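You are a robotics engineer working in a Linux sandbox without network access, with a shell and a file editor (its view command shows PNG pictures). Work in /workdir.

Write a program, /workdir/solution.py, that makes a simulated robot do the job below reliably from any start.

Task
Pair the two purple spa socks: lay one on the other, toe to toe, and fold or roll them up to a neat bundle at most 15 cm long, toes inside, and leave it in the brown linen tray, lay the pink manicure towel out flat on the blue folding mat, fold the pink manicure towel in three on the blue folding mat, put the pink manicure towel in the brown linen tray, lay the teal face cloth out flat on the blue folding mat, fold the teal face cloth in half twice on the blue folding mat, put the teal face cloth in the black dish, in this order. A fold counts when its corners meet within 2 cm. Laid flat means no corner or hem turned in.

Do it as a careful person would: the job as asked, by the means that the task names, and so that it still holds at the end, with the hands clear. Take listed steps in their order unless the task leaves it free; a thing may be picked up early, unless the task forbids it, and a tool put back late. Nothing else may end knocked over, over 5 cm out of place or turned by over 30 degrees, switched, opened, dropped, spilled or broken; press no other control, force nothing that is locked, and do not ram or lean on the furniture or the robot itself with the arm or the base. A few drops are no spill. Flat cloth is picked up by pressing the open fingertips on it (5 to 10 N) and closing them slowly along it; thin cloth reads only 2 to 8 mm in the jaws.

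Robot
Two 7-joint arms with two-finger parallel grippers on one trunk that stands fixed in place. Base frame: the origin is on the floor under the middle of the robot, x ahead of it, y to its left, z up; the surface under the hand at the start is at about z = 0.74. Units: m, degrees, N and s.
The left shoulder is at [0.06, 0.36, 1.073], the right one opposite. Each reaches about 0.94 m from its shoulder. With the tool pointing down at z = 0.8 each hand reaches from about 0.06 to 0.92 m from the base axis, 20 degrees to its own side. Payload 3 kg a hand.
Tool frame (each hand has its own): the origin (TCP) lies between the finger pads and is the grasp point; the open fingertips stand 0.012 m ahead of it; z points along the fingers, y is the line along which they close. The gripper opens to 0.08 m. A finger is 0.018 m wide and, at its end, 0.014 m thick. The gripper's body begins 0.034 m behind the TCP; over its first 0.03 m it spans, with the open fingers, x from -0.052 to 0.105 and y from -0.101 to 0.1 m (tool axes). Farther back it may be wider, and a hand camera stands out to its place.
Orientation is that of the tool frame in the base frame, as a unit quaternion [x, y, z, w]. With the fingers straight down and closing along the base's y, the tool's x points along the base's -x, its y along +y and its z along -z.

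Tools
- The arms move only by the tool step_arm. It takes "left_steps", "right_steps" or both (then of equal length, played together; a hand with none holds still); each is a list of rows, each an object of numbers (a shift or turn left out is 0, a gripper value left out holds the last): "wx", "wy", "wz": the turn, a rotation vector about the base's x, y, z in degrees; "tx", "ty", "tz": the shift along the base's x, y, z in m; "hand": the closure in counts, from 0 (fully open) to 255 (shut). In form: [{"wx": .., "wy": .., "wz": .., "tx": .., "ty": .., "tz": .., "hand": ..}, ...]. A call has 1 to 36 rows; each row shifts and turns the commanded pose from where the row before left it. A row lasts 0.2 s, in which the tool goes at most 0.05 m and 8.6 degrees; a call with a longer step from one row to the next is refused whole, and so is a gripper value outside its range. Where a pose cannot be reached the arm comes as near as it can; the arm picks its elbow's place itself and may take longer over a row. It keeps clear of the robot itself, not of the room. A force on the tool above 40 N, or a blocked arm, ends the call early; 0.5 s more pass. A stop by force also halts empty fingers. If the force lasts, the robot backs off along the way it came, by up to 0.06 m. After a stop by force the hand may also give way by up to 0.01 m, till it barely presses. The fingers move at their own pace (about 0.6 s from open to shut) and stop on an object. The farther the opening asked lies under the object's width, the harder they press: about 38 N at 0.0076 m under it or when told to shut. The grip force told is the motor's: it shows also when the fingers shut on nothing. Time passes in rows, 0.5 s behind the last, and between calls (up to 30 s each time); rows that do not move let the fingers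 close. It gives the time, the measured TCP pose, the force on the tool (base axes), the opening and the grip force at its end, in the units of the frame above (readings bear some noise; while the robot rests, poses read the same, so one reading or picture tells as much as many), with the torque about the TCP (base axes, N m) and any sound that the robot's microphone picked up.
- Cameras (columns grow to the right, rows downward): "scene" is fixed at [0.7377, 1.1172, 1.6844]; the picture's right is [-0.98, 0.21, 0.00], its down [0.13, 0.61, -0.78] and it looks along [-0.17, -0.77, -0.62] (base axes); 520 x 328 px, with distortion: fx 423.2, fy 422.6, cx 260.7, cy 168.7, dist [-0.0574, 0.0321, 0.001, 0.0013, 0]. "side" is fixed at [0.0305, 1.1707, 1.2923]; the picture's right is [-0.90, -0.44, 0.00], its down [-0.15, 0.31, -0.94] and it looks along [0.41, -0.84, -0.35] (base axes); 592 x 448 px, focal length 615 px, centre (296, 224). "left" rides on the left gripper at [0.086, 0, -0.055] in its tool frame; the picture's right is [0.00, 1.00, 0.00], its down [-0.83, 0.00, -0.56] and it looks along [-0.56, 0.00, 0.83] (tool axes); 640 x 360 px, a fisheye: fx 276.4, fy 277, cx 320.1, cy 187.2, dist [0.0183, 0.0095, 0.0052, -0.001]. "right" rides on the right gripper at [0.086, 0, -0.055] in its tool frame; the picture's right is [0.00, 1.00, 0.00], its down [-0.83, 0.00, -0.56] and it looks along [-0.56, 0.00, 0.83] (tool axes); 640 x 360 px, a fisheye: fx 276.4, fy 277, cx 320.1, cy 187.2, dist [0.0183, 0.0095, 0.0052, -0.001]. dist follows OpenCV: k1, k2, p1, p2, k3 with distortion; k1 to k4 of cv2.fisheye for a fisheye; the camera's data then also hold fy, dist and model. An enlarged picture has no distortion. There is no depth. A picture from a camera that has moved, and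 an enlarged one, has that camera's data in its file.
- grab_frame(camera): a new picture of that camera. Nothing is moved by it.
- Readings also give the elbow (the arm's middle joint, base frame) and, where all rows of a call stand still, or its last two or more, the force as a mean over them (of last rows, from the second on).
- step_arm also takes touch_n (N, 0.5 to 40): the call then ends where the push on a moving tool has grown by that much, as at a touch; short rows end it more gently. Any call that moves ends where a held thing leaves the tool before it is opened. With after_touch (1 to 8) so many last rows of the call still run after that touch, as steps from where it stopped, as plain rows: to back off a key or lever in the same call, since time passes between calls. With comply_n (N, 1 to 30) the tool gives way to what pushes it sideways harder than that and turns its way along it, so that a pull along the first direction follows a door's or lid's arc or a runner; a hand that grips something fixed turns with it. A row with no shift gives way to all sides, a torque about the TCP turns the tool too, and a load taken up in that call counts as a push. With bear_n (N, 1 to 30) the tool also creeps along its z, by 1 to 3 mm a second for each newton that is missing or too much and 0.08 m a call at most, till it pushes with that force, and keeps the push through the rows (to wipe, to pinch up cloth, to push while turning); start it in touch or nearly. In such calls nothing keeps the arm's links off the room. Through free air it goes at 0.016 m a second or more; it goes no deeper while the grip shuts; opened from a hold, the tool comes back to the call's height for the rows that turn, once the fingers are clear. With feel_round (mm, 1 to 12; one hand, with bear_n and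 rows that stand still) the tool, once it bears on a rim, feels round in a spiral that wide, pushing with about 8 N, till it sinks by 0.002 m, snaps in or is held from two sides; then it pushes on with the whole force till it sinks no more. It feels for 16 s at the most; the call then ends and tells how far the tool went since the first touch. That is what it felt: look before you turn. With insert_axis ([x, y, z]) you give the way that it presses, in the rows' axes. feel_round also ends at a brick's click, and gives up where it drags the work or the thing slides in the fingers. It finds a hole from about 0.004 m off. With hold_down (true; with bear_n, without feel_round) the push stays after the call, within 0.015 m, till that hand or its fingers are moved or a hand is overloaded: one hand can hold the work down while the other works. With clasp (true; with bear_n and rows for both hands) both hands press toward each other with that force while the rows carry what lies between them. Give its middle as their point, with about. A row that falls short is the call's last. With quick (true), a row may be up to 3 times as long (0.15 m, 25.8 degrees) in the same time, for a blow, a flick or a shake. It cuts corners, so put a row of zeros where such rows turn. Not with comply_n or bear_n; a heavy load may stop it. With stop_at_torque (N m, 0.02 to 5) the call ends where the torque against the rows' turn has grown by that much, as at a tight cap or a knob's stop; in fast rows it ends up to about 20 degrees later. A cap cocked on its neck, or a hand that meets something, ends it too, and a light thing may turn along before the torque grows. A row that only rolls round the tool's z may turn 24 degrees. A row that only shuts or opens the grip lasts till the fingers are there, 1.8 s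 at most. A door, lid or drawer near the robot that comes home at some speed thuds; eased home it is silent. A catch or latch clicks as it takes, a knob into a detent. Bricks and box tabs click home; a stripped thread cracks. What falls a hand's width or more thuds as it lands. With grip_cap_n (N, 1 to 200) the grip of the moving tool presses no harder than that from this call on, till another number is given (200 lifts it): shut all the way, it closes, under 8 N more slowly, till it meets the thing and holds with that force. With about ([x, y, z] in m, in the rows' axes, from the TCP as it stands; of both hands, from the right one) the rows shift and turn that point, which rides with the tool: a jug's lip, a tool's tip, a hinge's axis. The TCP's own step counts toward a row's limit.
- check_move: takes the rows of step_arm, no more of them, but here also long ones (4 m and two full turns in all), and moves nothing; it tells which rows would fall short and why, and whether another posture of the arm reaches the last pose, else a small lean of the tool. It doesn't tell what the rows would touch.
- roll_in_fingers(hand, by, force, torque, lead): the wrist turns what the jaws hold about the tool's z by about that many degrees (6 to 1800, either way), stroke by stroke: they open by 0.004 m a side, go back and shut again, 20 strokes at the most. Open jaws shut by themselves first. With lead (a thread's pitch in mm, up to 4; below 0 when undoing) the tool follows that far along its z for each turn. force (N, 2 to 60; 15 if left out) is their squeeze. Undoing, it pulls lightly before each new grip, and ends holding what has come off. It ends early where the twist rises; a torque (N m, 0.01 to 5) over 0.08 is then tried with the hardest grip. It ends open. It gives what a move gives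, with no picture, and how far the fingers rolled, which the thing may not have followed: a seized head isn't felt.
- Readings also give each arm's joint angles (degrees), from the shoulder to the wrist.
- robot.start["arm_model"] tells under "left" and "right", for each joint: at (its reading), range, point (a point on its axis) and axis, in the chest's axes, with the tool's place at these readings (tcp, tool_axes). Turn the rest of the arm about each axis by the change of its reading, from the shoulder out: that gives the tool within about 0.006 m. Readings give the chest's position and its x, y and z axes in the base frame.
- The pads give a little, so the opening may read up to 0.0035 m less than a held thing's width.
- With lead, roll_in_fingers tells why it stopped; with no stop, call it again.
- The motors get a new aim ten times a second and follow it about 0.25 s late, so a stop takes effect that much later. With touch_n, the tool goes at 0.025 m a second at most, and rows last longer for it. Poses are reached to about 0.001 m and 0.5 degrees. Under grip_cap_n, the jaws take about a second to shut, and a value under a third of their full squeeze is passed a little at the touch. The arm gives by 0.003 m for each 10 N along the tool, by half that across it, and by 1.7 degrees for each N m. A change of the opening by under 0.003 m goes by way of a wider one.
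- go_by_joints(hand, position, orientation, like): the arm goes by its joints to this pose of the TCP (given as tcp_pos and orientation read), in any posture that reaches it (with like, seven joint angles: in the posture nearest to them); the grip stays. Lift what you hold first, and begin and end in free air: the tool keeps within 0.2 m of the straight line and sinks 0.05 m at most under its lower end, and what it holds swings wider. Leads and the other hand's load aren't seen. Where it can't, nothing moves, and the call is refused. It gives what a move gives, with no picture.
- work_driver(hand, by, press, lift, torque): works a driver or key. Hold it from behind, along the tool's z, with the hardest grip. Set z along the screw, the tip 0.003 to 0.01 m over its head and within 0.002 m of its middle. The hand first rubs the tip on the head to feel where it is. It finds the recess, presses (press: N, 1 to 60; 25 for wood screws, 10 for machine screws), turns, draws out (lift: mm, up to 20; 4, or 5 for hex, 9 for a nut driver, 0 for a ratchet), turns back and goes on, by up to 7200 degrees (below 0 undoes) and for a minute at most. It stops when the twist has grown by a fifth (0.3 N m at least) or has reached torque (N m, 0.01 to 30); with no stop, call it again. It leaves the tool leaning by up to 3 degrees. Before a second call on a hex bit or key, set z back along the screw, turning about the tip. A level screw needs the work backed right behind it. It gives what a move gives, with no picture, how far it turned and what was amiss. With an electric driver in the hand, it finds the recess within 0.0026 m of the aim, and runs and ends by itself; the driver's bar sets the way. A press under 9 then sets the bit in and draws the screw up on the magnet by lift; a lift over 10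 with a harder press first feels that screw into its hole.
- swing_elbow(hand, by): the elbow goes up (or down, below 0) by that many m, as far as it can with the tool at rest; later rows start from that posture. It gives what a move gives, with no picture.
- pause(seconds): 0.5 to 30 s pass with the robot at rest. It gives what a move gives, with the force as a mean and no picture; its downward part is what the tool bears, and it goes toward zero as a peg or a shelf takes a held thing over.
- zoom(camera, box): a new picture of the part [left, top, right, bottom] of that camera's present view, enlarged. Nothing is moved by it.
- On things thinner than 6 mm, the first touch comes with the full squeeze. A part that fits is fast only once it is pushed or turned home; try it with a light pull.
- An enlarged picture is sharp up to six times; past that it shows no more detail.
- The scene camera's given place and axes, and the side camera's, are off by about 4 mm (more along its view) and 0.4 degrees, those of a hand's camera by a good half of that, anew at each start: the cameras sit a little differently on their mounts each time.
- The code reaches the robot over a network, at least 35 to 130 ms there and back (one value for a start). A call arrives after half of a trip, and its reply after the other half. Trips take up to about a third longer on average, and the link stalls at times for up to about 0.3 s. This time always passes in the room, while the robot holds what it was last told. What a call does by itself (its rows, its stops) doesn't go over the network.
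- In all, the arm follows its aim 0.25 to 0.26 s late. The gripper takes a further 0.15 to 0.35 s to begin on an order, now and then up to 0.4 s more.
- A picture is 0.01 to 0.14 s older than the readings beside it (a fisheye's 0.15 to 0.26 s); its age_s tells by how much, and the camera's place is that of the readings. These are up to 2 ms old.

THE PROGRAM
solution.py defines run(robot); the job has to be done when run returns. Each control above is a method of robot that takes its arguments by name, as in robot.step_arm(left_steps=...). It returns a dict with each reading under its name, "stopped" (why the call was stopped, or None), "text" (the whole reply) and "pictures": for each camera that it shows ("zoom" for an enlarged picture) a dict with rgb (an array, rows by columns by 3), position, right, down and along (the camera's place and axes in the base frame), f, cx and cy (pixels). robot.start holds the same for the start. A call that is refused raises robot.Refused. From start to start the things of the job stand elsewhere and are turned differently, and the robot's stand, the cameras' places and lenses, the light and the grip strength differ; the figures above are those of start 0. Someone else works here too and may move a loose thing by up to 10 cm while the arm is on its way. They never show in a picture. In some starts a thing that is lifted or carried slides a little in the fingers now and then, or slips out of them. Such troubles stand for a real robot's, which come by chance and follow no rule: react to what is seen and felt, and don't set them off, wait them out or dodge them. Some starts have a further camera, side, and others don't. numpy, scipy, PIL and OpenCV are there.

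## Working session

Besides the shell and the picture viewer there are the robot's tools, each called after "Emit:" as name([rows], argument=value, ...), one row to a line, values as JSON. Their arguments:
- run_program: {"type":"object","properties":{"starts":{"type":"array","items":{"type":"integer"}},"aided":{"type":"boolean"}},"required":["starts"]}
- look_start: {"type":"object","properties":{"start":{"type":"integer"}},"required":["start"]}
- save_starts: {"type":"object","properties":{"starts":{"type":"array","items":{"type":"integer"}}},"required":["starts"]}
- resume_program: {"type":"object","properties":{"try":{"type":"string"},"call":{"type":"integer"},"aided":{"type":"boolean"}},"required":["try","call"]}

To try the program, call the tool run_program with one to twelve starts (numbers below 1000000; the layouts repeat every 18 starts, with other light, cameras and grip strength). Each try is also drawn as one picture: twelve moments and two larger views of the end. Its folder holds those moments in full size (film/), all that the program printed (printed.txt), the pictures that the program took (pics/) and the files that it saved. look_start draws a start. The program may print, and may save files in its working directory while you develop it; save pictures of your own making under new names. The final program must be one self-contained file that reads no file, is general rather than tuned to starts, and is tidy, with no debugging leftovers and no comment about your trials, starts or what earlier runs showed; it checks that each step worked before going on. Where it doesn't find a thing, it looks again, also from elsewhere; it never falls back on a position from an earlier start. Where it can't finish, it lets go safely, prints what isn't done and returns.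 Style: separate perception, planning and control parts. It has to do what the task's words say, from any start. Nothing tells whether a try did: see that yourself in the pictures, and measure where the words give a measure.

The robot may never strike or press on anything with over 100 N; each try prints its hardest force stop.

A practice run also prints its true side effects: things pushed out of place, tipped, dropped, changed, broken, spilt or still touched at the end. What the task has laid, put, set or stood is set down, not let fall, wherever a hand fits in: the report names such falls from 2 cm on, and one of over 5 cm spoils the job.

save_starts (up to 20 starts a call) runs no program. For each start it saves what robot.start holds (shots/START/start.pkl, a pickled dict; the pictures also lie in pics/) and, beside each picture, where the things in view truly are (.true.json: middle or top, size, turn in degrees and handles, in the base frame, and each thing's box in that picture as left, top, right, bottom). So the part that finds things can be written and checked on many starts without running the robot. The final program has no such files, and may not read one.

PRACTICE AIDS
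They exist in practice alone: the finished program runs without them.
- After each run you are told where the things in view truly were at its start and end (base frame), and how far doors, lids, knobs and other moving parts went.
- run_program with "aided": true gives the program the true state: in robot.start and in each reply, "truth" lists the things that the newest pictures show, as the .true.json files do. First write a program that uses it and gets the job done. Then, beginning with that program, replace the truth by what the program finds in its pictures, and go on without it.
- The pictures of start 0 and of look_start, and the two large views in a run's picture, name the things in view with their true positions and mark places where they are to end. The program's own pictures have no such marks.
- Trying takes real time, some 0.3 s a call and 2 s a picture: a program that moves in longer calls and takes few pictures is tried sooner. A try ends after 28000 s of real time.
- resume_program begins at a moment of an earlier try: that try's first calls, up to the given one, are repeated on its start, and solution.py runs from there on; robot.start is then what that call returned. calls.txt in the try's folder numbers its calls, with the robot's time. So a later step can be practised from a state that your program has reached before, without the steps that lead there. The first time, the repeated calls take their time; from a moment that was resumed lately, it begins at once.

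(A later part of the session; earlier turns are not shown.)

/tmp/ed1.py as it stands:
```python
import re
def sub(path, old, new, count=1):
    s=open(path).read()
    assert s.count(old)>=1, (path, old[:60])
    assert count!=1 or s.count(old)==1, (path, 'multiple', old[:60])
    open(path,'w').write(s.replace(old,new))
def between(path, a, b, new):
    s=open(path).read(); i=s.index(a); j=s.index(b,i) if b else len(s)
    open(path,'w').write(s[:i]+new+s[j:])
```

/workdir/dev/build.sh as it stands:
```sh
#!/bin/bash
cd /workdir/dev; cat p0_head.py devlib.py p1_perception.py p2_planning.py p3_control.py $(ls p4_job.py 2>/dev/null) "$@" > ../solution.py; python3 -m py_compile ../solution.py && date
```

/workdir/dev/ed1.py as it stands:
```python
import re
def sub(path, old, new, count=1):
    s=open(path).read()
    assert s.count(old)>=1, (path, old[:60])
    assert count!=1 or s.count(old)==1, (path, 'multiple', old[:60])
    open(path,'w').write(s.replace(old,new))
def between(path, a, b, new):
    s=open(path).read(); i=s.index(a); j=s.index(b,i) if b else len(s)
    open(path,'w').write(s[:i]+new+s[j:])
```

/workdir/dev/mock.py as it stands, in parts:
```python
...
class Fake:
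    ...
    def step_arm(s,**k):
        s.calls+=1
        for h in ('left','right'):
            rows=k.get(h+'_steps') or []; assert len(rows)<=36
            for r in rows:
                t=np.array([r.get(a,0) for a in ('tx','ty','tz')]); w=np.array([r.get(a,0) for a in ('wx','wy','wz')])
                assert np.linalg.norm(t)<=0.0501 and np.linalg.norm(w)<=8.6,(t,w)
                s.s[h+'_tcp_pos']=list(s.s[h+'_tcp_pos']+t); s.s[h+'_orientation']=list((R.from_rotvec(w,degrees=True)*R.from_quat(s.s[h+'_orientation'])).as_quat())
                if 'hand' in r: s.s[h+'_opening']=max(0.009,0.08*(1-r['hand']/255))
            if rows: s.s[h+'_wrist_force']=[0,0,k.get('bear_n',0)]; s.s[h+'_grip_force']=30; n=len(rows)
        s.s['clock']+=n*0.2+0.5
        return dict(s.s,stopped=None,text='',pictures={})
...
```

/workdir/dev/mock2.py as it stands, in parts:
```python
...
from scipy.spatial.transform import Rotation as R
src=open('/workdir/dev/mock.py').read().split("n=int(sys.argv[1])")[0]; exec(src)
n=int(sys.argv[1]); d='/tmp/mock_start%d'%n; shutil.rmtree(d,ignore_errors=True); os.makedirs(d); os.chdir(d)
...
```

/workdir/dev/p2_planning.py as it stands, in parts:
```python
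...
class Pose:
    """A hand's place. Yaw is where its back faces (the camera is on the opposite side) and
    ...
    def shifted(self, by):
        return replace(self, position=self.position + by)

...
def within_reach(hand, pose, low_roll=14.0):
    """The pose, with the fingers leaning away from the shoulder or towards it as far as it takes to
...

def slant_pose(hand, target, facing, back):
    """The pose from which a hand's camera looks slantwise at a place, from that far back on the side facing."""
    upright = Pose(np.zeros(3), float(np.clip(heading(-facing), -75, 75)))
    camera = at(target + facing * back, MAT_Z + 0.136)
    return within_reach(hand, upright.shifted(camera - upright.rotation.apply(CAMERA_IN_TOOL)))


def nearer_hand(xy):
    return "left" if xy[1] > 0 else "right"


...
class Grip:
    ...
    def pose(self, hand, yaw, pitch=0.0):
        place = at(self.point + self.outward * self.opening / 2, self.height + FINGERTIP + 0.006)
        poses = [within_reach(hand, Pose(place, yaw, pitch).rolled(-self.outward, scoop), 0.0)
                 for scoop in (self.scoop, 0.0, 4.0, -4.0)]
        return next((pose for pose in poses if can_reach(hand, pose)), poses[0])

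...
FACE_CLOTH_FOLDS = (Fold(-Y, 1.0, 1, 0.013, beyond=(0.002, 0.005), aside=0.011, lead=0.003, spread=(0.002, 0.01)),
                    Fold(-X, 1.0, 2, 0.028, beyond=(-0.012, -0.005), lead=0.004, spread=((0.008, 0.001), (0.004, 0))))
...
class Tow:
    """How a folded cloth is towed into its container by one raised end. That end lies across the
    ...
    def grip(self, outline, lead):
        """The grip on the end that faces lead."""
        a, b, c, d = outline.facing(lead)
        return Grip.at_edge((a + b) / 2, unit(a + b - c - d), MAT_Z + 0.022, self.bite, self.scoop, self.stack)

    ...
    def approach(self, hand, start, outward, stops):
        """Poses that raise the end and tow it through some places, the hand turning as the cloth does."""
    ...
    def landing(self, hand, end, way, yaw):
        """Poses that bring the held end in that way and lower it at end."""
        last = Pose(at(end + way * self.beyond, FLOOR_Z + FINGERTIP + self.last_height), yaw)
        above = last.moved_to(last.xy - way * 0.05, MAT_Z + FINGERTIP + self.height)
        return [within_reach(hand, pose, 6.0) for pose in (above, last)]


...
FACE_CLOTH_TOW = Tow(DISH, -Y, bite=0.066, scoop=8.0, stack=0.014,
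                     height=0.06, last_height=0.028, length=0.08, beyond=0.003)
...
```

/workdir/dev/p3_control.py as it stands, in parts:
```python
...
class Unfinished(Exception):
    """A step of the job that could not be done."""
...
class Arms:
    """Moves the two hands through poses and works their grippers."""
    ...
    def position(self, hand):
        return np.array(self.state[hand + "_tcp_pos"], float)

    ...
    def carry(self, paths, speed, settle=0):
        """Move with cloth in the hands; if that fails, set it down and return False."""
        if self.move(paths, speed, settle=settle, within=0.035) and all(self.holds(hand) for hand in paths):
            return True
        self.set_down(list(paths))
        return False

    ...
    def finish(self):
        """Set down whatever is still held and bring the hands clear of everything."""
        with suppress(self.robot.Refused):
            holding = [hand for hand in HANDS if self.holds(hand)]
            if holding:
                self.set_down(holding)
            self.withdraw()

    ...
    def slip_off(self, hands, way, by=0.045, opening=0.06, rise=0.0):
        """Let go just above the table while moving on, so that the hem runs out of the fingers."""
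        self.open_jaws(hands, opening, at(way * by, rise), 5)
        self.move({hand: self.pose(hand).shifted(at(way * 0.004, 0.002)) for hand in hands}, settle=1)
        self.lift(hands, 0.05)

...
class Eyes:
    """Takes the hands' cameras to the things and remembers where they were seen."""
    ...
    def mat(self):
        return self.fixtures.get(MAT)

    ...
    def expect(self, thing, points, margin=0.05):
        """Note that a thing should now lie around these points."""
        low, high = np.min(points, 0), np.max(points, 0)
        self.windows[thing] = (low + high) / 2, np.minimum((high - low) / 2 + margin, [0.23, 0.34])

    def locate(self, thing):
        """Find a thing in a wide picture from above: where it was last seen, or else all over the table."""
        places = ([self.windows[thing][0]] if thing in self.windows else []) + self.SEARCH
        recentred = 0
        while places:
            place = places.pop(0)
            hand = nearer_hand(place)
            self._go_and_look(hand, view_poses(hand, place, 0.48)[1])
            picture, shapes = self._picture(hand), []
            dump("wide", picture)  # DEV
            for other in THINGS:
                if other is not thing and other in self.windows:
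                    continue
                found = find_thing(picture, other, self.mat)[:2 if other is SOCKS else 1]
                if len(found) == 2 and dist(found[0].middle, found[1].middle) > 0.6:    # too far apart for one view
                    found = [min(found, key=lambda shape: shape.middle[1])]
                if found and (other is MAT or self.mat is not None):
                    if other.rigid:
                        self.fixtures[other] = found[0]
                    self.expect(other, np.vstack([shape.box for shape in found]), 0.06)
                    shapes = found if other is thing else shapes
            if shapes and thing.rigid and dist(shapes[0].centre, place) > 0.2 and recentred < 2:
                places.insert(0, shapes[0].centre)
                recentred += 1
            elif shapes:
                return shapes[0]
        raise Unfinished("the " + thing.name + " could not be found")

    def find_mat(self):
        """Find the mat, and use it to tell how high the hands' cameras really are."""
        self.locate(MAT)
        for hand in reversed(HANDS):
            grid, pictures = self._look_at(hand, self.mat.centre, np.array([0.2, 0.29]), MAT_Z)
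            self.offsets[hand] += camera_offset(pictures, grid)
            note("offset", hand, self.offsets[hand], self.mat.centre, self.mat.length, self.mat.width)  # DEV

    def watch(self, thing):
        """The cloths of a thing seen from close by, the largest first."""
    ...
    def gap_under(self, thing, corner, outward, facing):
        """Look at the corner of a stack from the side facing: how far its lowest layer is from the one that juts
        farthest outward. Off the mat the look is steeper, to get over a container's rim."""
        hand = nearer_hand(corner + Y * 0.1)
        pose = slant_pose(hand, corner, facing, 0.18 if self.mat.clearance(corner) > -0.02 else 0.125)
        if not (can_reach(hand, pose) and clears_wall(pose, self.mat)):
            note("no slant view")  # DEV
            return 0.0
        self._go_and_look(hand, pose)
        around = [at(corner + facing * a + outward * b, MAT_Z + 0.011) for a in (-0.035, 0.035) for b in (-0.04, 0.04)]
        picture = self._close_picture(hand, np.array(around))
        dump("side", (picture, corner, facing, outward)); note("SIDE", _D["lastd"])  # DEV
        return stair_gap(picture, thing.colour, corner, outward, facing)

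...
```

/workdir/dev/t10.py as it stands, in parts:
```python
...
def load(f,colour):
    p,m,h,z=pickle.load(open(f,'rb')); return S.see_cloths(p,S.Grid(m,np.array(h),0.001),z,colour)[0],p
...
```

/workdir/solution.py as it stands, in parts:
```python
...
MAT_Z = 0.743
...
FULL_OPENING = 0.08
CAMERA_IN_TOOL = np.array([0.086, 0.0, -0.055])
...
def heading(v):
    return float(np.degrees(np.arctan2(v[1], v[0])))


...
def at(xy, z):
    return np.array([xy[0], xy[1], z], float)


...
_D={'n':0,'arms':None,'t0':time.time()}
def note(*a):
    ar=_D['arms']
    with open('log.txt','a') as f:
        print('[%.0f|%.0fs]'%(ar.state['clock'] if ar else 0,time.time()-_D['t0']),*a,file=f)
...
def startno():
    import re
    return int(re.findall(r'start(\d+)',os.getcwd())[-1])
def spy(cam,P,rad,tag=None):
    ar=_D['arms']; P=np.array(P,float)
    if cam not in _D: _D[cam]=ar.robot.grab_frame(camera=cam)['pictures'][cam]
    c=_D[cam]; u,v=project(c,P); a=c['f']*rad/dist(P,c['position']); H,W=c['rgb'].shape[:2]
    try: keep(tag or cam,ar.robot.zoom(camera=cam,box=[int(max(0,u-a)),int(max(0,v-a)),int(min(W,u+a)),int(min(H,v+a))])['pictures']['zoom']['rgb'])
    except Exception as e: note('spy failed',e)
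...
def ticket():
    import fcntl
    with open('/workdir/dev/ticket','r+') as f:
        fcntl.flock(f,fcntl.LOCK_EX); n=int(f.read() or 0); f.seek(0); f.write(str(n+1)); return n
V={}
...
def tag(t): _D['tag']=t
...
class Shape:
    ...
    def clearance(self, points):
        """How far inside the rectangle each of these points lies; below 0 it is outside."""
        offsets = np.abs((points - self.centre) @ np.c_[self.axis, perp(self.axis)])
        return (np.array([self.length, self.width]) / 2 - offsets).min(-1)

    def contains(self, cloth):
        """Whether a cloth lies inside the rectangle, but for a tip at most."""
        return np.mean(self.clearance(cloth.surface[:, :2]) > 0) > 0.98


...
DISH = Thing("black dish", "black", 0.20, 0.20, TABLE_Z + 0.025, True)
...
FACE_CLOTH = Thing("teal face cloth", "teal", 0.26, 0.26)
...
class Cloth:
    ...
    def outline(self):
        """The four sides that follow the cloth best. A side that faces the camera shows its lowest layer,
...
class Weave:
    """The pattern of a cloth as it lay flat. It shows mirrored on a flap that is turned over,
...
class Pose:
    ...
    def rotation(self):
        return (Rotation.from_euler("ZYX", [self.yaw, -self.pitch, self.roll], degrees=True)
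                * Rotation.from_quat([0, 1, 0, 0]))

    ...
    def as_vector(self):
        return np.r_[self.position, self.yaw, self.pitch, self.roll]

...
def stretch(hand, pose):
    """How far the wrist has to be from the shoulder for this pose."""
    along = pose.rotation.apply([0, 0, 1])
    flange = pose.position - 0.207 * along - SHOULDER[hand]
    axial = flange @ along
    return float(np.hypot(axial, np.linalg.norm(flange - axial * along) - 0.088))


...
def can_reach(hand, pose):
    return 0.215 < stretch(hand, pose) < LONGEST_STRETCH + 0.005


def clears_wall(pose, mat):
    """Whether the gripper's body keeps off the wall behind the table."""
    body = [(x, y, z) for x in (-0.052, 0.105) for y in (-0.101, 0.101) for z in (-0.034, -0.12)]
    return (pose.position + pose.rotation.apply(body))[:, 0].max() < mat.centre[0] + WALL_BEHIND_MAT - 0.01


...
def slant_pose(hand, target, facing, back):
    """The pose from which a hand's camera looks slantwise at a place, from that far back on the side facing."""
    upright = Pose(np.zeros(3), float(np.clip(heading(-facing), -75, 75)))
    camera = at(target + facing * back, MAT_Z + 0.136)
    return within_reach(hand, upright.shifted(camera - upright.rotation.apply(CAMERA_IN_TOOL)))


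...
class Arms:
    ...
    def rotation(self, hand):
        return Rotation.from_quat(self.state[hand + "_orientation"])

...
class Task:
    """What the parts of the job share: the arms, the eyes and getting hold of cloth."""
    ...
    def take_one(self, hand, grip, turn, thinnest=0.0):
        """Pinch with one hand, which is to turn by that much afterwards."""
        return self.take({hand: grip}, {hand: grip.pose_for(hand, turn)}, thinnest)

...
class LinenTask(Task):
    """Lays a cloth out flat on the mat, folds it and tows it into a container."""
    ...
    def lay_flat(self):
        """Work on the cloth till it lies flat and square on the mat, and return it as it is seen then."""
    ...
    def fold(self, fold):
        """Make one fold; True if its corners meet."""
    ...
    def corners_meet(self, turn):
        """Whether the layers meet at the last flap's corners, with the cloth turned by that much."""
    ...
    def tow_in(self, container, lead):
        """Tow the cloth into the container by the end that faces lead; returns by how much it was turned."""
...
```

```bash
cd /workdir/dev; cat > t67.py <<'EOF'
import sys,glob,pickle,re,os; sys.path.insert(0,'/workdir'); os.chdir('/tmp')
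import solution; from solution import *
for run in sorted(glob.glob('/workdir/runs/024_*')):
    for l in open(run+'/log.txt'):
        m=re.search(r'offset left \S+ \[ ?(\S+) +(\S+?) *\]',l)
        if m: mc=np.array([float(m.group(1)),float(m.group(2))])
        m=re.search(r'SIDE dish_alongX (\d+)',l)
        if m:
            p,c,u,_=pickle.load(open(run+'/d%03d_side.pkl'%int(m.group(1)),'rb')); h='right'; q=slant_pose(h,c,u,.125)
            class M: centre=mc
            body = [(x, y, z) for x in (-0.052, 0.105) for y in (-0.101, 0.101) for z in (-0.034, -0.12)]
            print(run[-3:],mc,c.round(3),q.as_vector().round(2),'st %.3f'%stretch(h,q),'wall %.3f'%(mc[0]+.51-(q.position+q.rotation.apply(body))[:,0].max()),can_reach(h,q),clears_wall(q,M)); break
EOF
python3 t67.py
```

```text
100 [0.426 0.015] [ 0.775 -0.198] [  0.78  -0.16   0.82 -75.     0.     0.  ] st 0.657 wall 0.049 True True
101 [ 0.4275 -0.03  ] [ 0.796 -0.268] [  0.81  -0.23   0.82 -75.     0.     0.  ] st 0.672 wall 0.019 True True
t90 [ 0.477 -0.027] [ 0.766 -0.279] [  0.73  -0.26   0.82 -27.4    0.     0.  ] st 0.592 wall 0.163 True True
t91 [ 0.432  -0.0315] [ 0.778 -0.246] [  0.75  -0.22   0.82 -40.68   0.     0.  ] st 0.616 wall 0.088 True True
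t92 [0.4815 0.0165] [ 0.869 -0.299] [  0.89  -0.26   0.82 -75.     2.28  16.34] st 0.693 wall 0.008 True True
t93 [ 0.4305 -0.1335] [ 0.834 -0.363] [  0.85  -0.32   0.82 -75.     0.95   4.4 ] st 0.692 wall -0.021 True False
t94 [ 0.4305 -0.0255] [ 0.78  -0.288] [  0.76  -0.25   0.82 -66.28   0.     0.  ] st 0.626 wall 0.063 True True
t95 [ 0.4305 -0.0285] [ 0.831 -0.37 ] [  0.89  -0.33   0.82 -75.     4.13  17.52] st 0.692 wall -0.049 True False
t96 [ 0.4275 -0.0315] [ 0.804 -0.295] [  0.78  -0.26   0.82 -54.57   0.     0.  ] st 0.641 wall 0.043 True True
t97 [0.48  0.015] [ 0.87  -0.288] [  0.92  -0.25   0.82 -75.     6.23  21.82] st 0.714 wall -0.021 False False
t98 [0.426  0.0165] [ 0.793 -0.181] [  0.79  -0.14   0.82 -75.     0.     0.  ] st 0.674 wall 0.036 True True
t99 [ 0.4305 -0.0315] [ 0.769 -0.331] [  0.76  -0.29   0.82 -74.85   0.     0.  ] st 0.615 wall 0.071 True True
```

```bash
cd /workdir; cat > /tmp/e.py <<'EOF'
import sys; sys.path.insert(0,'/tmp')
from ed1 import *
D='/workdir/dev/'
P=D+'p2_planning.py'
s=open(P).read(); a=s.index('def slant_pose'); b=s.index('def nearer_hand')
s=s[:a]+'''def slant_pose(hand, target, facing, mat):
    """A pose from which a hand's camera looks slantwise at a place from the side facing, or None. Off the mat
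    the look is steeper, to get over a container's rim."""
    upright = Pose(np.zeros(3), float(np.clip(heading(-facing), -75, 75)))
    camera = at(target + facing * (0.18 if mat.clearance(target) > -0.02 else 0.125), MAT_Z + 0.136)
    poses = (within_reach(hand, upright.shifted(camera - upright.rotation.apply(CAMERA_IN_TOOL) - [nearer, 0, 0]))
             for nearer in np.arange(0, 0.085, 0.005))
    return next((pose for pose in poses if can_reach(hand, pose) and clears_wall(pose, mat)), None)


'''+s[b:]
open(P,'w').write(s)
P=D+'p3_control.py'
sub(P,'''        farthest outward. Off the mat the look is steeper, to get over a container's rim."""''','''        farthest outward, as far as that shows."""''')
sub(P,'''0.18 if self.mat.clearance(corner) > -0.02 else 0.125)
        if not (can_reach(hand, pose) and clears_wall(pose, self.mat)):''','''self.mat)
        if pose is None:''')
EOF
python3 /tmp/e.py; cd dev; cat > r20.py <<'EOF'
_w=Task.watch
def _watch(self):
    if time.time()-_D['t0']>2330: raise Unfinished('time cap')
    return _w(self)
Task.watch=_watch
def short_tow(t):
    arms,hand,tow=t.arms,'right',t.tow; grip=tow.grip(t.cloths[0].outline,tow.lead); way=grip.outward
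    if not t.take_one(hand,grip,0.0,0.007): return
    start=arms.pose(hand); t.eyes.expect(t.thing,[t.cloths[0].outline.middle+way*0.05],0.12)
    if arms.carry({hand:tow.approach(hand,start,way,[])},0.1,settle=1):
        spy('scene',arms.position(hand)-[0,-0.02,0.04],0.11,'raised')
        if arms.carry({hand:tow.landing(hand,grip.point+way*0.045,way,start.yaw)},0.1):
            arms.slip_off([hand],way,0.023,FULL_OPENING,0.004)
def run(robot):
    s=startno(); arms=Arms(robot); eyes=Eyes(robot,arms); n=s
    try:
        eyes.find_mat(); t=LinenTask(arms,eyes,FACE_CLOTH,FACE_CLOTH_FOLDS,FACE_CLOTH_TOW)
        for cycle in range(9):
            if time.time()-_D['t0']>1750: break
            note('CYCLE',cycle); t.weave=Weave(t.lay_flat()); note('FLAT')
            if not t.fold(t.folds[0]): continue
            note('SECOND',t.fold(t.folds[1])); note('MEET mat',t.corners_meet(0.0))
            n+=1; bite,V['force']=((0.066,15.0),(0.078,9.0),(0.078,15.0))[n%3]; t.tow=replace(t.tow,bite=bite); note('VARIANT',bite,V['force'])
            short_tow(t); tag('short'); t.watch(); note('MEET short',t.corners_meet(0.0))
            dish=eyes.locate(DISH); turn=t.tow_in(dish,t.tow.lead); tag('stowed'); t.watch(); note('TOWED',dish.contains(t.cloths[0]))
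            note('MEET dish',t.corners_meet(turn))
    except Exception: note(traceback.format_exc())
    arms.finish(); note('END')
_g=Tow.grip
Tow.grip=lambda self,o,l: replace(_g(self,o,l),force=V['force'])
EOF
./build.sh r20.py; cat > t68.py <<'EOF'
import sys,glob,pickle,re,os; sys.path.insert(0,'/workdir'); sys.path.insert(0,'/workdir/dev'); os.chdir('/tmp')
import solution as S; from solution import *
src=open('/workdir/dev/mock.py').read(); print(src[src.index('for r in rows'):])
EOF
python3 t68.py
```

```text
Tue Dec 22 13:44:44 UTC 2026
for r in rows:
                t=np.array([r.get(a,0) for a in ('tx','ty','tz')]); w=np.array([r.get(a,0) for a in ('wx','wy','wz')])
                assert np.linalg.norm(t)<=0.0501 and np.linalg.norm(w)<=8.6,(t,w)
                s.s[h+'_tcp_pos']=list(s.s[h+'_tcp_pos']+t); s.s[h+'_orientation']=list((R.from_rotvec(w,degrees=True)*R.from_quat(s.s[h+'_orientation'])).as_quat())
                if 'hand' in r: s.s[h+'_opening']=max(0.009,0.08*(1-r['hand']/255))
            if rows: s.s[h+'_wrist_force']=[0,0,k.get('bear_n',0)]; s.s[h+'_grip_force']=30; n=len(rows)
        s.s['clock']+=n*0.2+0.5
        return dict(s.s,stopped=None,text='',pictures={})
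    def check_move(s,**k):
        assert all(len(v)<=36 for v in k.values()),[len(v) for v in k.values()]
        return {'text':'every row is in reach'}
    def swing_elbow(s,**k): return dict(s.s)
    def go_by_joints(s,**k): return dict(s.s)
    def grab_frame(s,camera): return {'pictures':{camera:s.start['pictures'][camera]}}
    def zoom(s,camera,box): return {'pictures':{'zoom':s.start['pictures'][camera]}}
n=int(sys.argv[1]); d='/tmp/mock_start%d'%n; shutil.rmtree(d,ignore_errors=True); os.makedirs(d); os.chdir(d)
sys.path.insert(0,'/workdir'); import solution as S
Q={}
for a in sys.argv[2:]:
    for f in sorted(glob.glob('/workdir/runs/%s/d*.pkl'%a)):
        c=f.rsplit('_',1)[1][:-4]
        if c in S.COLOURS: Q.setdefault(c,[]).append(f)
SV=pickle.load(open('/workdir/runs/009_start%d/d001_survey.pkl'%(n%18 if n%18<12 else 0),'rb'))
def locate(self,thing):
    self.fixtures[S.MAT]=S.find_thing(SV[0],S.MAT,None)[0]
    for t in (S.TRAY,S.DISH): self.fixtures[t]=[x for p in (SV[1],SV[3],SV[2]) for x in S.find_thing(p,t,self.mat)][0]
    return [x for p in (SV[1],SV[3],SV[2]) for x in S.find_thing(p,thing,self.mat)][0]
def watch(self,thing,stereo=True):
    self._look_at("left",self.mat.centre,np.array([0.2,0.2]),0.745); colour=thing.colour
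    f=Q[colour].pop(0) if len(Q[colour])>1 else Q[colour][0]; S.note('  <',f[-24:])
    p,m,h,z=pickle.load(open(f,'rb')); S._D['T']=[np.zeros((4,3))]; return S.see_cloths(p,S.Grid(m,np.array(h),0.001),z,colour)
S.Eyes.locate=locate; S.Eyes.watch=watch; S.Eyes.shift_of=lambda *a:np.zeros(2); S.Arms.elbow_lean=lambda *a:0
if os.environ.get("NOADJ"): S.LinenTask.adjust_flap=lambda *a:True
r=Fake(n); S.run(r); print(open('log.txt').read()); print('calls',r.calls)
```

```bash
cd /workdir/dev; timeout 28 python3 mock.py 99 024_start99 >/dev/null 2>/tmp/err; grep -vE 'weave|flat\?|pinch|  <|pic ' /tmp/mock_start99/log.txt | cut -c1-170 | head -50; tail -3 /tmp/err
```

```text
[4|0s] offset right 0.0 [ 0.4275 -0.03  ] 0.4770000000000001 0.3360000000000001
[9|1s] offset left 0.0 [ 0.4275 -0.03  ] 0.4770000000000001 0.3360000000000001
[9|1s] CYCLE 0
[12|1s] trail out left [ 0.7748 -0.0386] 7.0 82 [ 0.4385 -0.1338]
[35|1s] trail out left [ 0.7731 -0.0388] 7.0 99 [ 0.4385 -0.1338]
[70|1s] laying 0.243 -90 [-1. -0.]
[89|1s] rub {'left': (array([0.5017, 0.1005, 0.7645]), 3.0, array([0.0348, 0.0034])), 'right': (array([ 0.5155, -0.0965,  0.7645]), 3.0, array([0.0348, 0.0034]))} 0.0
[91|1s] rubbed {'left': (array([0.5366, 0.1038, 0.7645]), [0, 0, 3.0]), 'right': (array([ 0.5504, -0.0932,  0.7645]), [0, 0, 3.0])}
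[98|1s] off place [-0.0033  0.0049] 0.013869876304210466
[98|1s] FLAT
[120|2s] FLAP 0 [[-3.0, 4.0], [-14.0, 4.0]] gap 0.0209 misfit 0.0139 [ 0.0005  0.0009  0.0139 -0.0081] stray 0.0064 top 0.7545 0.7644 [ -2. -15.]
[128|2s] rub {'left': (array([0.5493, 0.0789, 0.7688]), 4.0, array([-0.0053,  0.0151])), 'right': (array([0.3477, 0.0688, 0.7688]), 4.0, array([-0.0047,  0.0027]))} 0.0
[129|2s] rubbed {'left': (array([0.5441, 0.0939, 0.7688]), [0, 0, 4.0]), 'right': (array([0.343 , 0.0715, 0.7688]), [0, 0, 4.0])}
[138|2s] FLAP 0 [[-2.0, 0.0], [-8.0, 0.0]] gap 0.0145 misfit 0.0059 [-0.0024 -0.0027  0.0059 -0.0058] stray 0.0021 top 0.7552 0.7639 [-2. -9.]
[146|2s] rub {'left': (array([0.5428, 0.0839, 0.7688]), 4.0, array([-0.0008,  0.0092])), 'right': (array([0.3488, 0.0697, 0.7688]), 4.0, array([-0.0003,  0.0027]))} 0.0
[147|2s] rubbed {'left': (array([0.5419, 0.0931, 0.7688]), [0, 0, 4.0]), 'right': (array([0.3484, 0.0723, 0.7688]), [0, 0, 4.0])}
[156|2s] FLAP 0 None gap -1.0000 misfit 0.1300 [-0.126  -0.002  -0.13   -0.0013] stray 0.0022 top 0.7695 0.7837 None
[156|2s] CYCLE 1
[159|2s] trail out right [ 0.7511 -0.4025] 2.5 -37 [0.4385 0.1338]
[182|2s] trail out right [ 0.6888 -0.3933] 2.5 93 [0.4385 0.1338]
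[207|2s] trail out right [ 0.6917 -0.4017] 2.5 69 [0.4385 0.1338]
[243|2s] laying 0.243 -90 [-1. -0.]
[257|3s] no option [array([ 0.3309, -0.1013]), array([0.4646, 0.0047])]
[269|3s] laying 0.244 -90 [-1. -0.]
[283|3s] trail out left [ 0.3485 -0.0744] 7.0 8 [ 0.4385 -0.1338]
[314|3s] laying 0.244 -90 [-1. -0.]
[338|3s] laying 0.244 -90 [-1. -0.]
[365|3s] laying 0.246 -114 [1. 0.]
[379|4s] trail out left [0.5118 0.049 ] 7.0 -95 [ 0.4385 -0.1338]
[417|4s] laying 0.244 -111 [-1. -0.]
[437|4s] rub {'left': (array([0.5211, 0.08  , 0.7645]), 3.0, array([ 0.0348, -0.0033])), 'right': (array([ 0.5074, -0.1191,  0.7645]), 3.0, array([ 0.0348, -0.0033]))} 0.
[438|4s] rubbed {'left': (array([0.5559, 0.0767, 0.7645]), [0, 0, 3.0]), 'right': (array([ 0.5423, -0.1223,  0.7645]), [0, 0, 3.0])}
[445|4s] off place [-0.0142  0.0169] 0.013461029222904597
[445|4s] FLAT
[467|4s] FLAP 0 [[-12.0, -2.0], [-13.0, -2.0]] gap 0.0196 misfit 0.0102 [ 0.0081  0.0004  0.0102 -0.0022] stray 0.0052 top 0.7545 0.7633 [-16. -13.]
[475|4s] rub {'left': (array([0.5626, 0.0507, 0.7688]), 4.0, array([0.0036, 0.0143])), 'right': (array([0.3567, 0.0585, 0.7688]), 4.0, array([0.0036, 0.013 ]))} 0.0
[476|4s] rubbed {'left': (array([0.5662, 0.065 , 0.7688]), [0, 0, 4.0]), 'right': (array([0.3602, 0.0715, 0.7688]), [0, 0, 4.0])}
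[485|5s] FLAP 0 [[-8.0, -1.0], [-10.0, -1.0]] gap 0.0163 misfit 0.0081 [ 0.0057  0.001   0.0081 -0.0007] stray 0.0035 top 0.7539 0.7597 [ -8. -10.]
[493|5s] rub {'left': (array([0.5608, 0.0544, 0.7688]), 4.0, array([0.0018, 0.0109])), 'right': (array([0.3602, 0.0662, 0.7688]), 4.0, array([0.0017, 0.0084]))} 0.0
[494|5s] rubbed {'left': (array([0.5627, 0.0653, 0.7688]), [0, 0, 4.0]), 'right': (array([0.3618, 0.0746, 0.7688]), [0, 0, 4.0])}
[503|5s] FLAP 0 None gap -1.0000 misfit 0.1231 [-0.1199  0.0041 -0.1231 -0.0028] stray 0.0049 top 0.7671 0.7818 None
[503|5s] CYCLE 2
[507|5s] trail out right [ 0.7237 -0.4268] 2.5 1 [0.4385 0.1338]
[529|5s] trail out right [ 0.7098 -0.4326] 2.5 3 [0.4385 0.1338]
[552|5s] no option [array([ 0.4221, -0.0222]), array([0.4238, 0.1316])]
[563|5s] laying 0.247 -90 [-1. -0.]
[577|5s] no option [array([0.4635, 0.0109]), array([ 0.3382, -0.07  ])]
[588|5s] laying 0.242 -90 [-1. -0.]
[602|6s] trail out left [ 0.3848 -0.0197] 2.5 95 [ 0.4385 -0.1338]
[626|6s] no option [array([ 0.5044, -0.0116]), array([0.3867, 0.0852])]
```

```bash
cd /workdir/dev; NOADJ=1 timeout 9 python3 mock.py 101 024_start101 >/dev/null 2>/tmp/err; grep -E -A3 'SECOND|VARIANT|MEET|TOWED|Trace|Error' /tmp/mock_start101/log.txt | grep -vE 'weave|flat\?|pinch|  <|pic '| cut -c1-150 | head -24; grep -E 'STAIR|SIDE|slant' /tmp/mock_start101/log.txt | head -4; tail -3 /tmp/err; df -h /workdir | tail -1
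```

```text
[200|2s] SECOND True
[200|2s] TOP 5
--
[203|2s] MEET mat True
[203|2s] VARIANT 0.066 15.0
--
[227|2s] MEET short True
[227|3s] unsafe {'right': (array([ 0.7413, -0.365 ,  0.783 ,  5.6257,  0.    ,  8.    ]), 0.6027371693724767, [np.True_, np.False_])}
[232|3s] TOWED True
[232|3s] TOP 6
--
[236|3s] MEET dish True
[236|3s] CYCLE 1
--
[592|6s] SECOND True
[592|6s] TOP 15
--
[596|6s] MEET mat True
[596|6s] VARIANT 0.078 9.0
--
[619|6s] MEET short True
[619|6s] unsafe {'right': (array([ 0.7415, -0.3617,  0.783 ,  4.7956,  0.    ,  8.    ]), 0.6024164895978158, [np.True_, np.False_])}
[625|6s] TOWED True
[625|6s] TOP 9
[203|2s] SIDE 1
[227|2s] SIDE 2
[236|3s] SIDE 3
[596|6s] SIDE 4
/dev/vda        252G   13G   69G  16% /
```

Emit:
run_program(starts=[90,91,92,93,94,95,96,97,98,99,100,101], aided=true)

```text
start 90: the program ran to its end; ended at 866 s after 514 calls; force stops 1, the hardest at 40 N; side effects: none; picture: runs/025_start90/film.png
truly, at the start (base frame, m): brown linen tray top [0.469, -0.494, 0.744], turned 6.0 degrees; purple spa sock middle [0.521, 0.444, 0.743]; purple spa sock middle [0.52, 0.319, 0.743]; pink manicure towel middle [0.761, 0.143, 0.763]; blue folding mat top [0.48, -0.03, 0.743], turned -90.0 degrees; teal face cloth middle [0.805, -0.108, 0.759]; black dish top [0.798, -0.37, 0.744], turned 60.0 degrees; brown linen tray middle [0.469, -0.494, 0.755], turned 6.0 degrees; black dish middle [0.798, -0.37, 0.752], turned 60.0 degrees
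truly, at the end (base frame, m): brown linen tray top [0.469, -0.494, 0.744], turned 6.0 degrees; purple spa sock middle [0.521, 0.444, 0.743]; purple spa sock middle [0.52, 0.319, 0.743]; pink manicure towel middle [0.761, 0.143, 0.763]; blue folding mat top [0.48, -0.03, 0.743], turned -90.0 degrees; teal face cloth middle [0.404, 0.022, 0.755]; black dish top [0.798, -0.37, 0.744], turned 60.0 degrees; brown linen tray middle [0.469, -0.494, 0.755], turned 6.0 degrees
  the flap lies 0.4 cm from its place
  the flap lies 0.7 cm from its place
  the corners lie 0.3 cm apart
  the corners lie 0.4 cm apart
  the corners lie 2.5 cm apart
  the flap lies 0.3 cm from its place
  the flap lies 1.0 cm from its place
  the corners lie 1.4 cm apart
  the corners lie 2.0 cm apart
  the corners lie 3.0 cm apart

start 91: the program ran to its end; ended at 873 s after 535 calls; force stops 2, the hardest at 40 N; side effects: none; picture: runs/025_start91/film.png
truly, at the start (base frame, m): brown linen tray top [0.425, -0.445, 0.744], turned -90.0 degrees; purple spa sock middle [0.471, 0.444, 0.743]; purple spa sock middle [0.469, 0.319, 0.743]; pink manicure towel middle [0.711, 0.144, 0.763]; blue folding mat top [0.43, -0.03, 0.743], turned -90.0 degrees; teal face cloth middle [0.704, -0.082, 0.758]; black dish top [0.79, -0.332, 0.744], turned 136.0 degrees; brown linen tray middle [0.425, -0.445, 0.755], turned -90.0 degrees; black dish middle [0.79, -0.332, 0.752], turned 136.0 degrees
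truly, at the end (base frame, m): brown linen tray top [0.425, -0.445, 0.744], turned -90.0 degrees; purple spa sock middle [0.471, 0.444, 0.743]; purple spa sock middle [0.469, 0.319, 0.743]; pink manicure towel middle [0.711, 0.146, 0.76]; blue folding mat top [0.43, -0.03, 0.743], turned -90.0 degrees; teal face cloth middle [0.8, -0.343, 0.758]; black dish top [0.79, -0.332, 0.744], turned 136.0 degrees; brown linen tray middle [0.425, -0.445, 0.755], turned -90.0 degrees
  the flap lies 0.5 cm from its place
  the flap lies 0.4 cm from its place
  the corners lie 1.2 cm apart
  the corners lie 1.4 cm apart
  the corners lie 3.7 cm apart
  the flap lies 0.4 cm from its place
  the flap lies 0.6 cm from its place
  the corners lie 1.5 cm apart
  the corners lie 2.2 cm apart
  the corners lie 1.9 cm apart
  the flap lies 0.1 cm from its place
  the flap lies 0.9 cm from its place
  the corners lie 1.3 cm apart
  the corners lie 1.0 cm apart
  the corners lie 1.8 cm apart

start 92: the program ran to its end; ended at 685 s after 401 calls; force stops 2, the hardest at 40 N; side effects: none; picture: runs/025_start92/film.png
truly, at the start (base frame, m): brown linen tray top [0.457, -0.391, 0.744], turned -179.0 degrees; purple spa sock middle [0.521, 0.494, 0.743]; purple spa sock middle [0.52, 0.369, 0.743]; pink manicure towel middle [0.818, 0.235, 0.762]; blue folding mat top [0.48, 0.02, 0.743], turned -90.0 degrees; teal face cloth middle [0.793, -0.073, 0.757]; black dish top [0.815, -0.354, 0.744], turned -90.0 degrees; black dish middle [0.815, -0.354, 0.752], turned -90.0 degrees; brown linen tray middle [0.457, -0.391, 0.755], turned -179.0 degrees
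truly, at the end (base frame, m): brown linen tray top [0.457, -0.391, 0.744], turned -179.0 degrees; purple spa sock middle [0.521, 0.494, 0.743]; purple spa sock middle [0.52, 0.369, 0.743]; pink manicure towel middle [0.818, 0.235, 0.762]; blue folding mat top [0.48, 0.02, 0.743], turned -90.0 degrees; teal face cloth middle [0.809, -0.381, 0.759]; black dish top [0.815, -0.354, 0.744], turned -90.0 degrees; brown linen tray middle [0.457, -0.391, 0.755], turned -179.0 degrees
  the flap lies 0.6 cm from its place
  the flap lies 1.7 cm from its place
  the flap lies 0.3 cm from its place
  the flap lies 1.9 cm from its place
  the corners lie 2.0 cm apart
  the corners lie 1.7 cm apart
  the corners lie 1.8 cm apart

start 93: the program ran to its end; ended at 834 s after 487 calls; force stops 3, the hardest at 40 N; side effects: none; picture: runs/025_start93/film.png
truly, at the start (base frame, m): brown linen tray top [0.425, -0.545, 0.744], turned -90.0 degrees; purple spa sock middle [0.471, 0.344, 0.743]; purple spa sock middle [0.47, 0.219, 0.743]; pink manicure towel middle [0.711, 0.043, 0.763]; blue folding mat top [0.43, -0.13, 0.743], turned -90.0 degrees; teal face cloth middle [0.718, -0.186, 0.757]; black dish top [0.782, -0.42, 0.744], turned 93.0 degrees; brown linen tray middle [0.425, -0.545, 0.755], turned -90.0 degrees; black dish middle [0.782, -0.42, 0.752], turned 93.0 degrees
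truly, at the end (base frame, m): brown linen tray top [0.425, -0.545, 0.744], turned -90.0 degrees; purple spa sock middle [0.471, 0.344, 0.743]; purple spa sock middle [0.47, 0.219, 0.743]; pink manicure towel middle [0.712, 0.045, 0.76]; blue folding mat top [0.43, -0.13, 0.743], turned -90.0 degrees; teal face cloth middle [0.779, -0.433, 0.759]; black dish top [0.782, -0.42, 0.744], turned 93.0 degrees; brown linen tray middle [0.425, -0.545, 0.755], turned -90.0 degrees
  the flap lies 0.3 cm from its place
  the flap lies 0.9 cm from its place
  the corners lie 0.4 cm apart
  the corners lie 1.5 cm apart
  the corners lie 1.4 cm apart
  the flap lies 0.5 cm from its place
  the flap lies 0.9 cm from its place
  the corners lie 0.7 cm apart
  the corners lie 1.6 cm apart
  the corners lie 4.5 cm apart

start 94: the program ran to its end; ended at 851 s after 541 calls; force stops 4, the hardest at 40 N; side effects: none; picture: runs/025_start94/film.png
truly, at the start (base frame, m): brown linen tray top [0.425, -0.445, 0.744], turned -90.0 degrees; purple spa sock middle [0.471, 0.444, 0.743]; purple spa sock middle [0.47, 0.319, 0.743]; pink manicure towel middle [0.711, 0.143, 0.763]; blue folding mat top [0.43, -0.03, 0.743], turned -90.0 degrees; teal face cloth middle [0.725, -0.109, 0.759]; black dish top [0.751, -0.37, 0.744], turned -158.0 degrees; black dish middle [0.751, -0.37, 0.752], turned -158.0 degrees; brown linen tray middle [0.425, -0.445, 0.755], turned -90.0 degrees
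truly, at the end (base frame, m): brown linen tray top [0.425, -0.445, 0.744], turned -90.0 degrees; purple spa sock middle [0.471, 0.444, 0.743]; purple spa sock middle [0.47, 0.319, 0.743]; pink manicure towel middle [0.711, 0.146, 0.761]; blue folding mat top [0.43, -0.03, 0.743], turned -90.0 degrees; teal face cloth middle [0.755, -0.384, 0.759]; black dish top [0.751, -0.37, 0.744], turned -158.0 degrees; brown linen tray middle [0.425, -0.445, 0.755], turned -90.0 degrees
  the flap lies 0.2 cm from its place
  the flap lies 1.0 cm from its place
  the corners lie 1.1 cm apart
  the corners lie 1.1 cm apart
  the corners lie 1.6 cm apart
  the flap lies 0.4 cm from its place
  the flap lies 1.2 cm from its place
  the corners lie 1.9 cm apart
  the corners lie 2.0 cm apart
  the corners lie 4.2 cm apart
  the flap lies 0.4 cm from its place
  the flap lies 0.4 cm from its place
  the corners lie 1.4 cm apart
  the corners lie 2.1 cm apart
  the corners lie 1.5 cm apart

start 95: the program ran to its end; ended at 937 s after 550 calls; force stops 3, the hardest at 40 N; side effects: none; picture: runs/025_start95/film.png
truly, at the start (base frame, m): brown linen tray top [0.425, -0.445, 0.744], turned -90.0 degrees; purple spa sock middle [0.471, 0.444, 0.743]; purple spa sock middle [0.47, 0.319, 0.743]; pink manicure towel middle [0.711, 0.143, 0.763]; blue folding mat top [0.43, -0.03, 0.743], turned -90.0 degrees; teal face cloth middle [0.73, -0.115, 0.758]; black dish top [0.754, -0.412, 0.744], turned -109.0 degrees; brown linen tray middle [0.425, -0.445, 0.755], turned -90.0 degrees
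truly, at the end (base frame, m): brown linen tray top [0.425, -0.445, 0.744], turned -90.0 degrees; purple spa sock middle [0.471, 0.444, 0.743]; purple spa sock middle [0.47, 0.319, 0.743]; pink manicure towel middle [0.711, 0.146, 0.761]; blue folding mat top [0.43, -0.03, 0.743], turned -90.0 degrees; teal face cloth middle [0.502, 0.075, 0.755]; black dish top [0.754, -0.412, 0.744], turned -109.0 degrees; brown linen tray middle [0.425, -0.445, 0.755], turned -90.0 degrees
  the flap lies 1.4 cm from its place
  the flap lies 0.5 cm from its place
  the flap lies 1.6 cm from its place
  the corners lie 1.2 cm apart
  the corners lie 1.8 cm apart
  the corners lie 2.5 cm apart
  the flap lies 1.7 cm from its place
  the flap lies 0.6 cm from its place

start 96: the program ran to its end; ended at 715 s after 424 calls; force stops 2, the hardest at 40 N; side effects: none; picture: runs/025_start96/film.png
truly, at the start (base frame, m): brown linen tray top [0.425, -0.445, 0.744], turned -90.0 degrees; purple spa sock middle [0.471, 0.444, 0.743]; purple spa sock middle [0.47, 0.319, 0.743]; pink manicure towel middle [0.766, 0.172, 0.763]; blue folding mat top [0.43, -0.03, 0.743], turned -90.0 degrees; teal face cloth middle [0.714, -0.106, 0.758]; black dish top [0.792, -0.381, 0.744], turned -144.0 degrees; brown linen tray middle [0.425, -0.445, 0.755], turned -90.0 degrees; black dish middle [0.792, -0.381, 0.752], turned -144.0 degrees
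truly, at the end (base frame, m): brown linen tray top [0.425, -0.445, 0.744], turned -90.0 degrees; purple spa sock middle [0.471, 0.444, 0.743]; purple spa sock middle [0.47, 0.319, 0.743]; pink manicure towel middle [0.766, 0.172, 0.763]; blue folding mat top [0.43, -0.03, 0.743], turned -90.0 degrees; teal face cloth middle [0.795, -0.393, 0.759]; black dish top [0.792, -0.381, 0.744], turned -144.0 degrees; brown linen tray middle [0.425, -0.445, 0.755], turned -90.0 degrees
  the flap lies 0.5 cm from its place
  the flap lies 0.9 cm from its place
  the corners lie 1.2 cm apart
  the corners lie 1.1 cm apart
  the corners lie 1.9 cm apart
  the flap lies 0.4 cm from its place
  the flap lies 0.4 cm from its place
  the corners lie 1.2 cm apart
  the corners lie 2.0 cm apart
  the corners lie 4.5 cm apart

start 97: the program ran to its end; ended at 896 s after 566 calls; force stops 4, the hardest at 40 N; side effects: none; picture: runs/025_start97/film.png
truly, at the start (base frame, m): brown linen tray top [0.432, -0.414, 0.744], turned 180.0 degrees; purple spa sock middle [0.521, 0.494, 0.743]; purple spa sock middle [0.52, 0.369, 0.743]; pink manicure towel middle [0.762, 0.193, 0.763]; blue folding mat top [0.48, 0.02, 0.743], turned -90.0 degrees; teal face cloth middle [0.754, -0.056, 0.757]; black dish top [0.804, -0.343, 0.744], turned 165.0 degrees; black dish middle [0.804, -0.343, 0.752], turned 165.0 degrees; brown linen tray middle [0.432, -0.414, 0.755], turned 180.0 degrees
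truly, at the end (base frame, m): brown linen tray top [0.432, -0.414, 0.744], turned 180.0 degrees; purple spa sock middle [0.521, 0.494, 0.743]; purple spa sock middle [0.52, 0.369, 0.743]; pink manicure towel middle [0.762, 0.193, 0.763]; blue folding mat top [0.48, 0.02, 0.743], turned -90.0 degrees; teal face cloth middle [0.556, 0.023, 0.758]; black dish top [0.804, -0.343, 0.744], turned 165.0 degrees; brown linen tray middle [0.432, -0.414, 0.755], turned 180.0 degrees
  the flap lies 0.4 cm from its place
  the flap lies 0.5 cm from its place
  the corners lie 1.4 cm apart
  the corners lie 1.3 cm apart
  the corners lie 1.6 cm apart
  the flap lies 0.3 cm from its place
  the flap lies 0.4 cm from its place
  the corners lie 1.1 cm apart
  the corners lie 1.2 cm apart
  the corners lie 1.5 cm apart
  the flap lies 0.7 cm from its place
  the flap lies 0.5 cm from its place
  the corners lie 0.7 cm apart

start 98: the program ran to its end; ended at 936 s after 588 calls; force stops 4, the hardest at 40 N; side effects: none; picture: runs/025_start98/film.png
truly, at the start (base frame, m): brown linen tray top [0.425, -0.395, 0.744], turned -90.0 degrees; purple spa sock middle [0.471, 0.494, 0.743]; purple spa sock middle [0.469, 0.369, 0.743]; pink manicure towel middle [0.711, 0.194, 0.763]; blue folding mat top [0.43, 0.02, 0.743], turned -90.0 degrees; teal face cloth middle [0.718, -0.035, 0.757]; black dish top [0.754, -0.255, 0.744], turned 102.0 degrees; black dish middle [0.754, -0.255, 0.752], turned 102.0 degrees; brown linen tray middle [0.425, -0.395, 0.755], turned -90.0 degrees
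truly, at the end (base frame, m): brown linen tray top [0.425, -0.395, 0.744], turned -90.0 degrees; purple spa sock middle [0.471, 0.494, 0.743]; purple spa sock middle [0.469, 0.369, 0.743]; pink manicure towel middle [0.711, 0.194, 0.763]; blue folding mat top [0.43, 0.02, 0.743], turned -90.0 degrees; teal face cloth middle [0.75, -0.261, 0.758]; black dish top [0.754, -0.256, 0.744], turned 102.0 degrees; brown linen tray middle [0.425, -0.395, 0.755], turned -90.0 degrees
  the flap lies 0.4 cm from its place
  the flap lies 1.2 cm from its place
  the corners lie 1.0 cm apart
  the corners lie 1.6 cm apart
  the corners lie 2.5 cm apart
  the flap lies 0.5 cm from its place
  the flap lies 0.2 cm from its place
  the flap lies 0.6 cm from its place
  the corners lie 1.1 cm apart
  the corners lie 1.6 cm apart
  the corners lie 1.9 cm apart

start 99: the program ran to its end; ended at 767 s after 455 calls; force stops 2, the hardest at 40 N; side effects: none; picture: runs/025_start99/film.png
truly, at the start (base frame, m): brown linen tray top [0.425, -0.445, 0.744], turned -90.0 degrees; purple spa sock middle [0.471, 0.444, 0.743]; purple spa sock middle [0.469, 0.319, 0.743]; pink manicure towel middle [0.773, 0.176, 0.762]; blue folding mat top [0.43, -0.03, 0.743], turned -90.0 degrees; teal face cloth middle [0.775, -0.063, 0.757]; black dish top [0.725, -0.402, 0.744], turned 14.0 degrees; brown linen tray middle [0.425, -0.445, 0.755], turned -90.0 degrees; black dish middle [0.725, -0.402, 0.752], turned 14.0 degrees
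truly, at the end (base frame, m): brown linen tray top [0.425, -0.445, 0.744], turned -90.0 degrees; purple spa sock middle [0.471, 0.44, 0.743]; purple spa sock middle [0.469, 0.319, 0.743]; pink manicure towel middle [0.773, 0.176, 0.762]; blue folding mat top [0.43, -0.03, 0.743], turned -90.0 degrees; teal face cloth middle [0.724, -0.413, 0.758]; black dish top [0.725, -0.402, 0.744], turned 14.0 degrees; brown linen tray middle [0.425, -0.445, 0.755], turned -90.0 degrees
  the flap lies 0.6 cm from its place
  the flap lies 0.4 cm from its place
  the corners lie 1.2 cm apart
  the corners lie 1.3 cm apart
  the corners lie 1.9 cm apart
  the flap lies 0.5 cm from its place
  the flap lies 1.0 cm from its place
  the corners lie 1.4 cm apart
  the corners lie 1.6 cm apart
  the corners lie 2.8 cm apart

start 100: the program ran to its end; ended at 917 s after 562 calls; force stops 5, the hardest at 40 N; side effects: none; picture: runs/025_start100/film.png
truly, at the start (base frame, m): brown linen tray top [0.397, -0.439, 0.744], turned 4.0 degrees; purple spa sock middle [0.471, 0.494, 0.743]; purple spa sock middle [0.47, 0.369, 0.743]; pink manicure towel middle [0.764, 0.185, 0.762]; blue folding mat top [0.43, 0.02, 0.743], turned -90.0 degrees; teal face cloth middle [0.718, -0.036, 0.757]; black dish top [0.719, -0.265, 0.744], turned 98.0 degrees; brown linen tray middle [0.397, -0.439, 0.755], turned 4.0 degrees; black dish middle [0.719, -0.265, 0.752], turned 98.0 degrees
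truly, at the end (base frame, m): brown linen tray top [0.397, -0.439, 0.744], turned 4.0 degrees; purple spa sock middle [0.471, 0.494, 0.743]; purple spa sock middle [0.47, 0.369, 0.743]; pink manicure towel middle [0.764, 0.185, 0.762]; blue folding mat top [0.43, 0.02, 0.743], turned -90.0 degrees; teal face cloth middle [0.724, -0.28, 0.757]; black dish top [0.719, -0.265, 0.744], turned 98.0 degrees; brown linen tray middle [0.397, -0.439, 0.755], turned 4.0 degrees
  the flap lies 0.4 cm from its place
  the flap lies 0.5 cm from its place
  the corners lie 1.7 cm apart
  the corners lie 1.6 cm apart
  the corners lie 1.5 cm apart
  the flap lies 0.2 cm from its place
  the flap lies 0.9 cm from its place
  the corners lie 1.4 cm apart
  the corners lie 1.7 cm apart
  the corners lie 2.1 cm apart
  the flap lies 0.3 cm from its place
  the flap lies 0.3 cm from its place
  the corners lie 1.0 cm apart
  the corners lie 2.4 cm apart
  the corners lie 4.8 cm apart

start 101: the program ran to its end; ended at 702 s after 441 calls; force stops 2, the hardest at 40 N; side effects: none; picture: runs/025_start101/film.png
truly, at the start (base frame, m): brown linen tray top [0.425, -0.445, 0.744], turned -90.0 degrees; purple spa sock middle [0.471, 0.444, 0.743]; purple spa sock middle [0.469, 0.319, 0.743]; pink manicure towel middle [0.711, 0.144, 0.763]; blue folding mat top [0.43, -0.03, 0.743], turned -90.0 degrees; teal face cloth middle [0.758, -0.076, 0.757]; black dish top [0.744, -0.333, 0.744], turned -88.0 degrees; brown linen tray middle [0.425, -0.445, 0.755], turned -90.0 degrees; black dish middle [0.744, -0.333, 0.752], turned -88.0 degrees
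truly, at the end (base frame, m): brown linen tray top [0.425, -0.445, 0.744], turned -90.0 degrees; purple spa sock middle [0.471, 0.444, 0.743]; purple spa sock middle [0.469, 0.319, 0.743]; pink manicure towel middle [0.71, 0.148, 0.761]; blue folding mat top [0.43, -0.03, 0.743], turned -90.0 degrees; teal face cloth middle [0.744, -0.362, 0.76]; black dish top [0.744, -0.333, 0.744], turned -88.0 degrees; brown linen tray middle [0.425, -0.445, 0.755], turned -90.0 degrees
  the flap lies 0.4 cm from its place
  the flap lies 0.9 cm from its place
  the corners lie 1.2 cm apart
  the corners lie 1.5 cm apart
  the corners lie 2.0 cm apart
  the flap lies 0.2 cm from its place
  the flap lies 1.0 cm from its place
  the corners lie 1.6 cm apart
  the corners lie 1.7 cm apart
  the corners lie 1.9 cm apart
```

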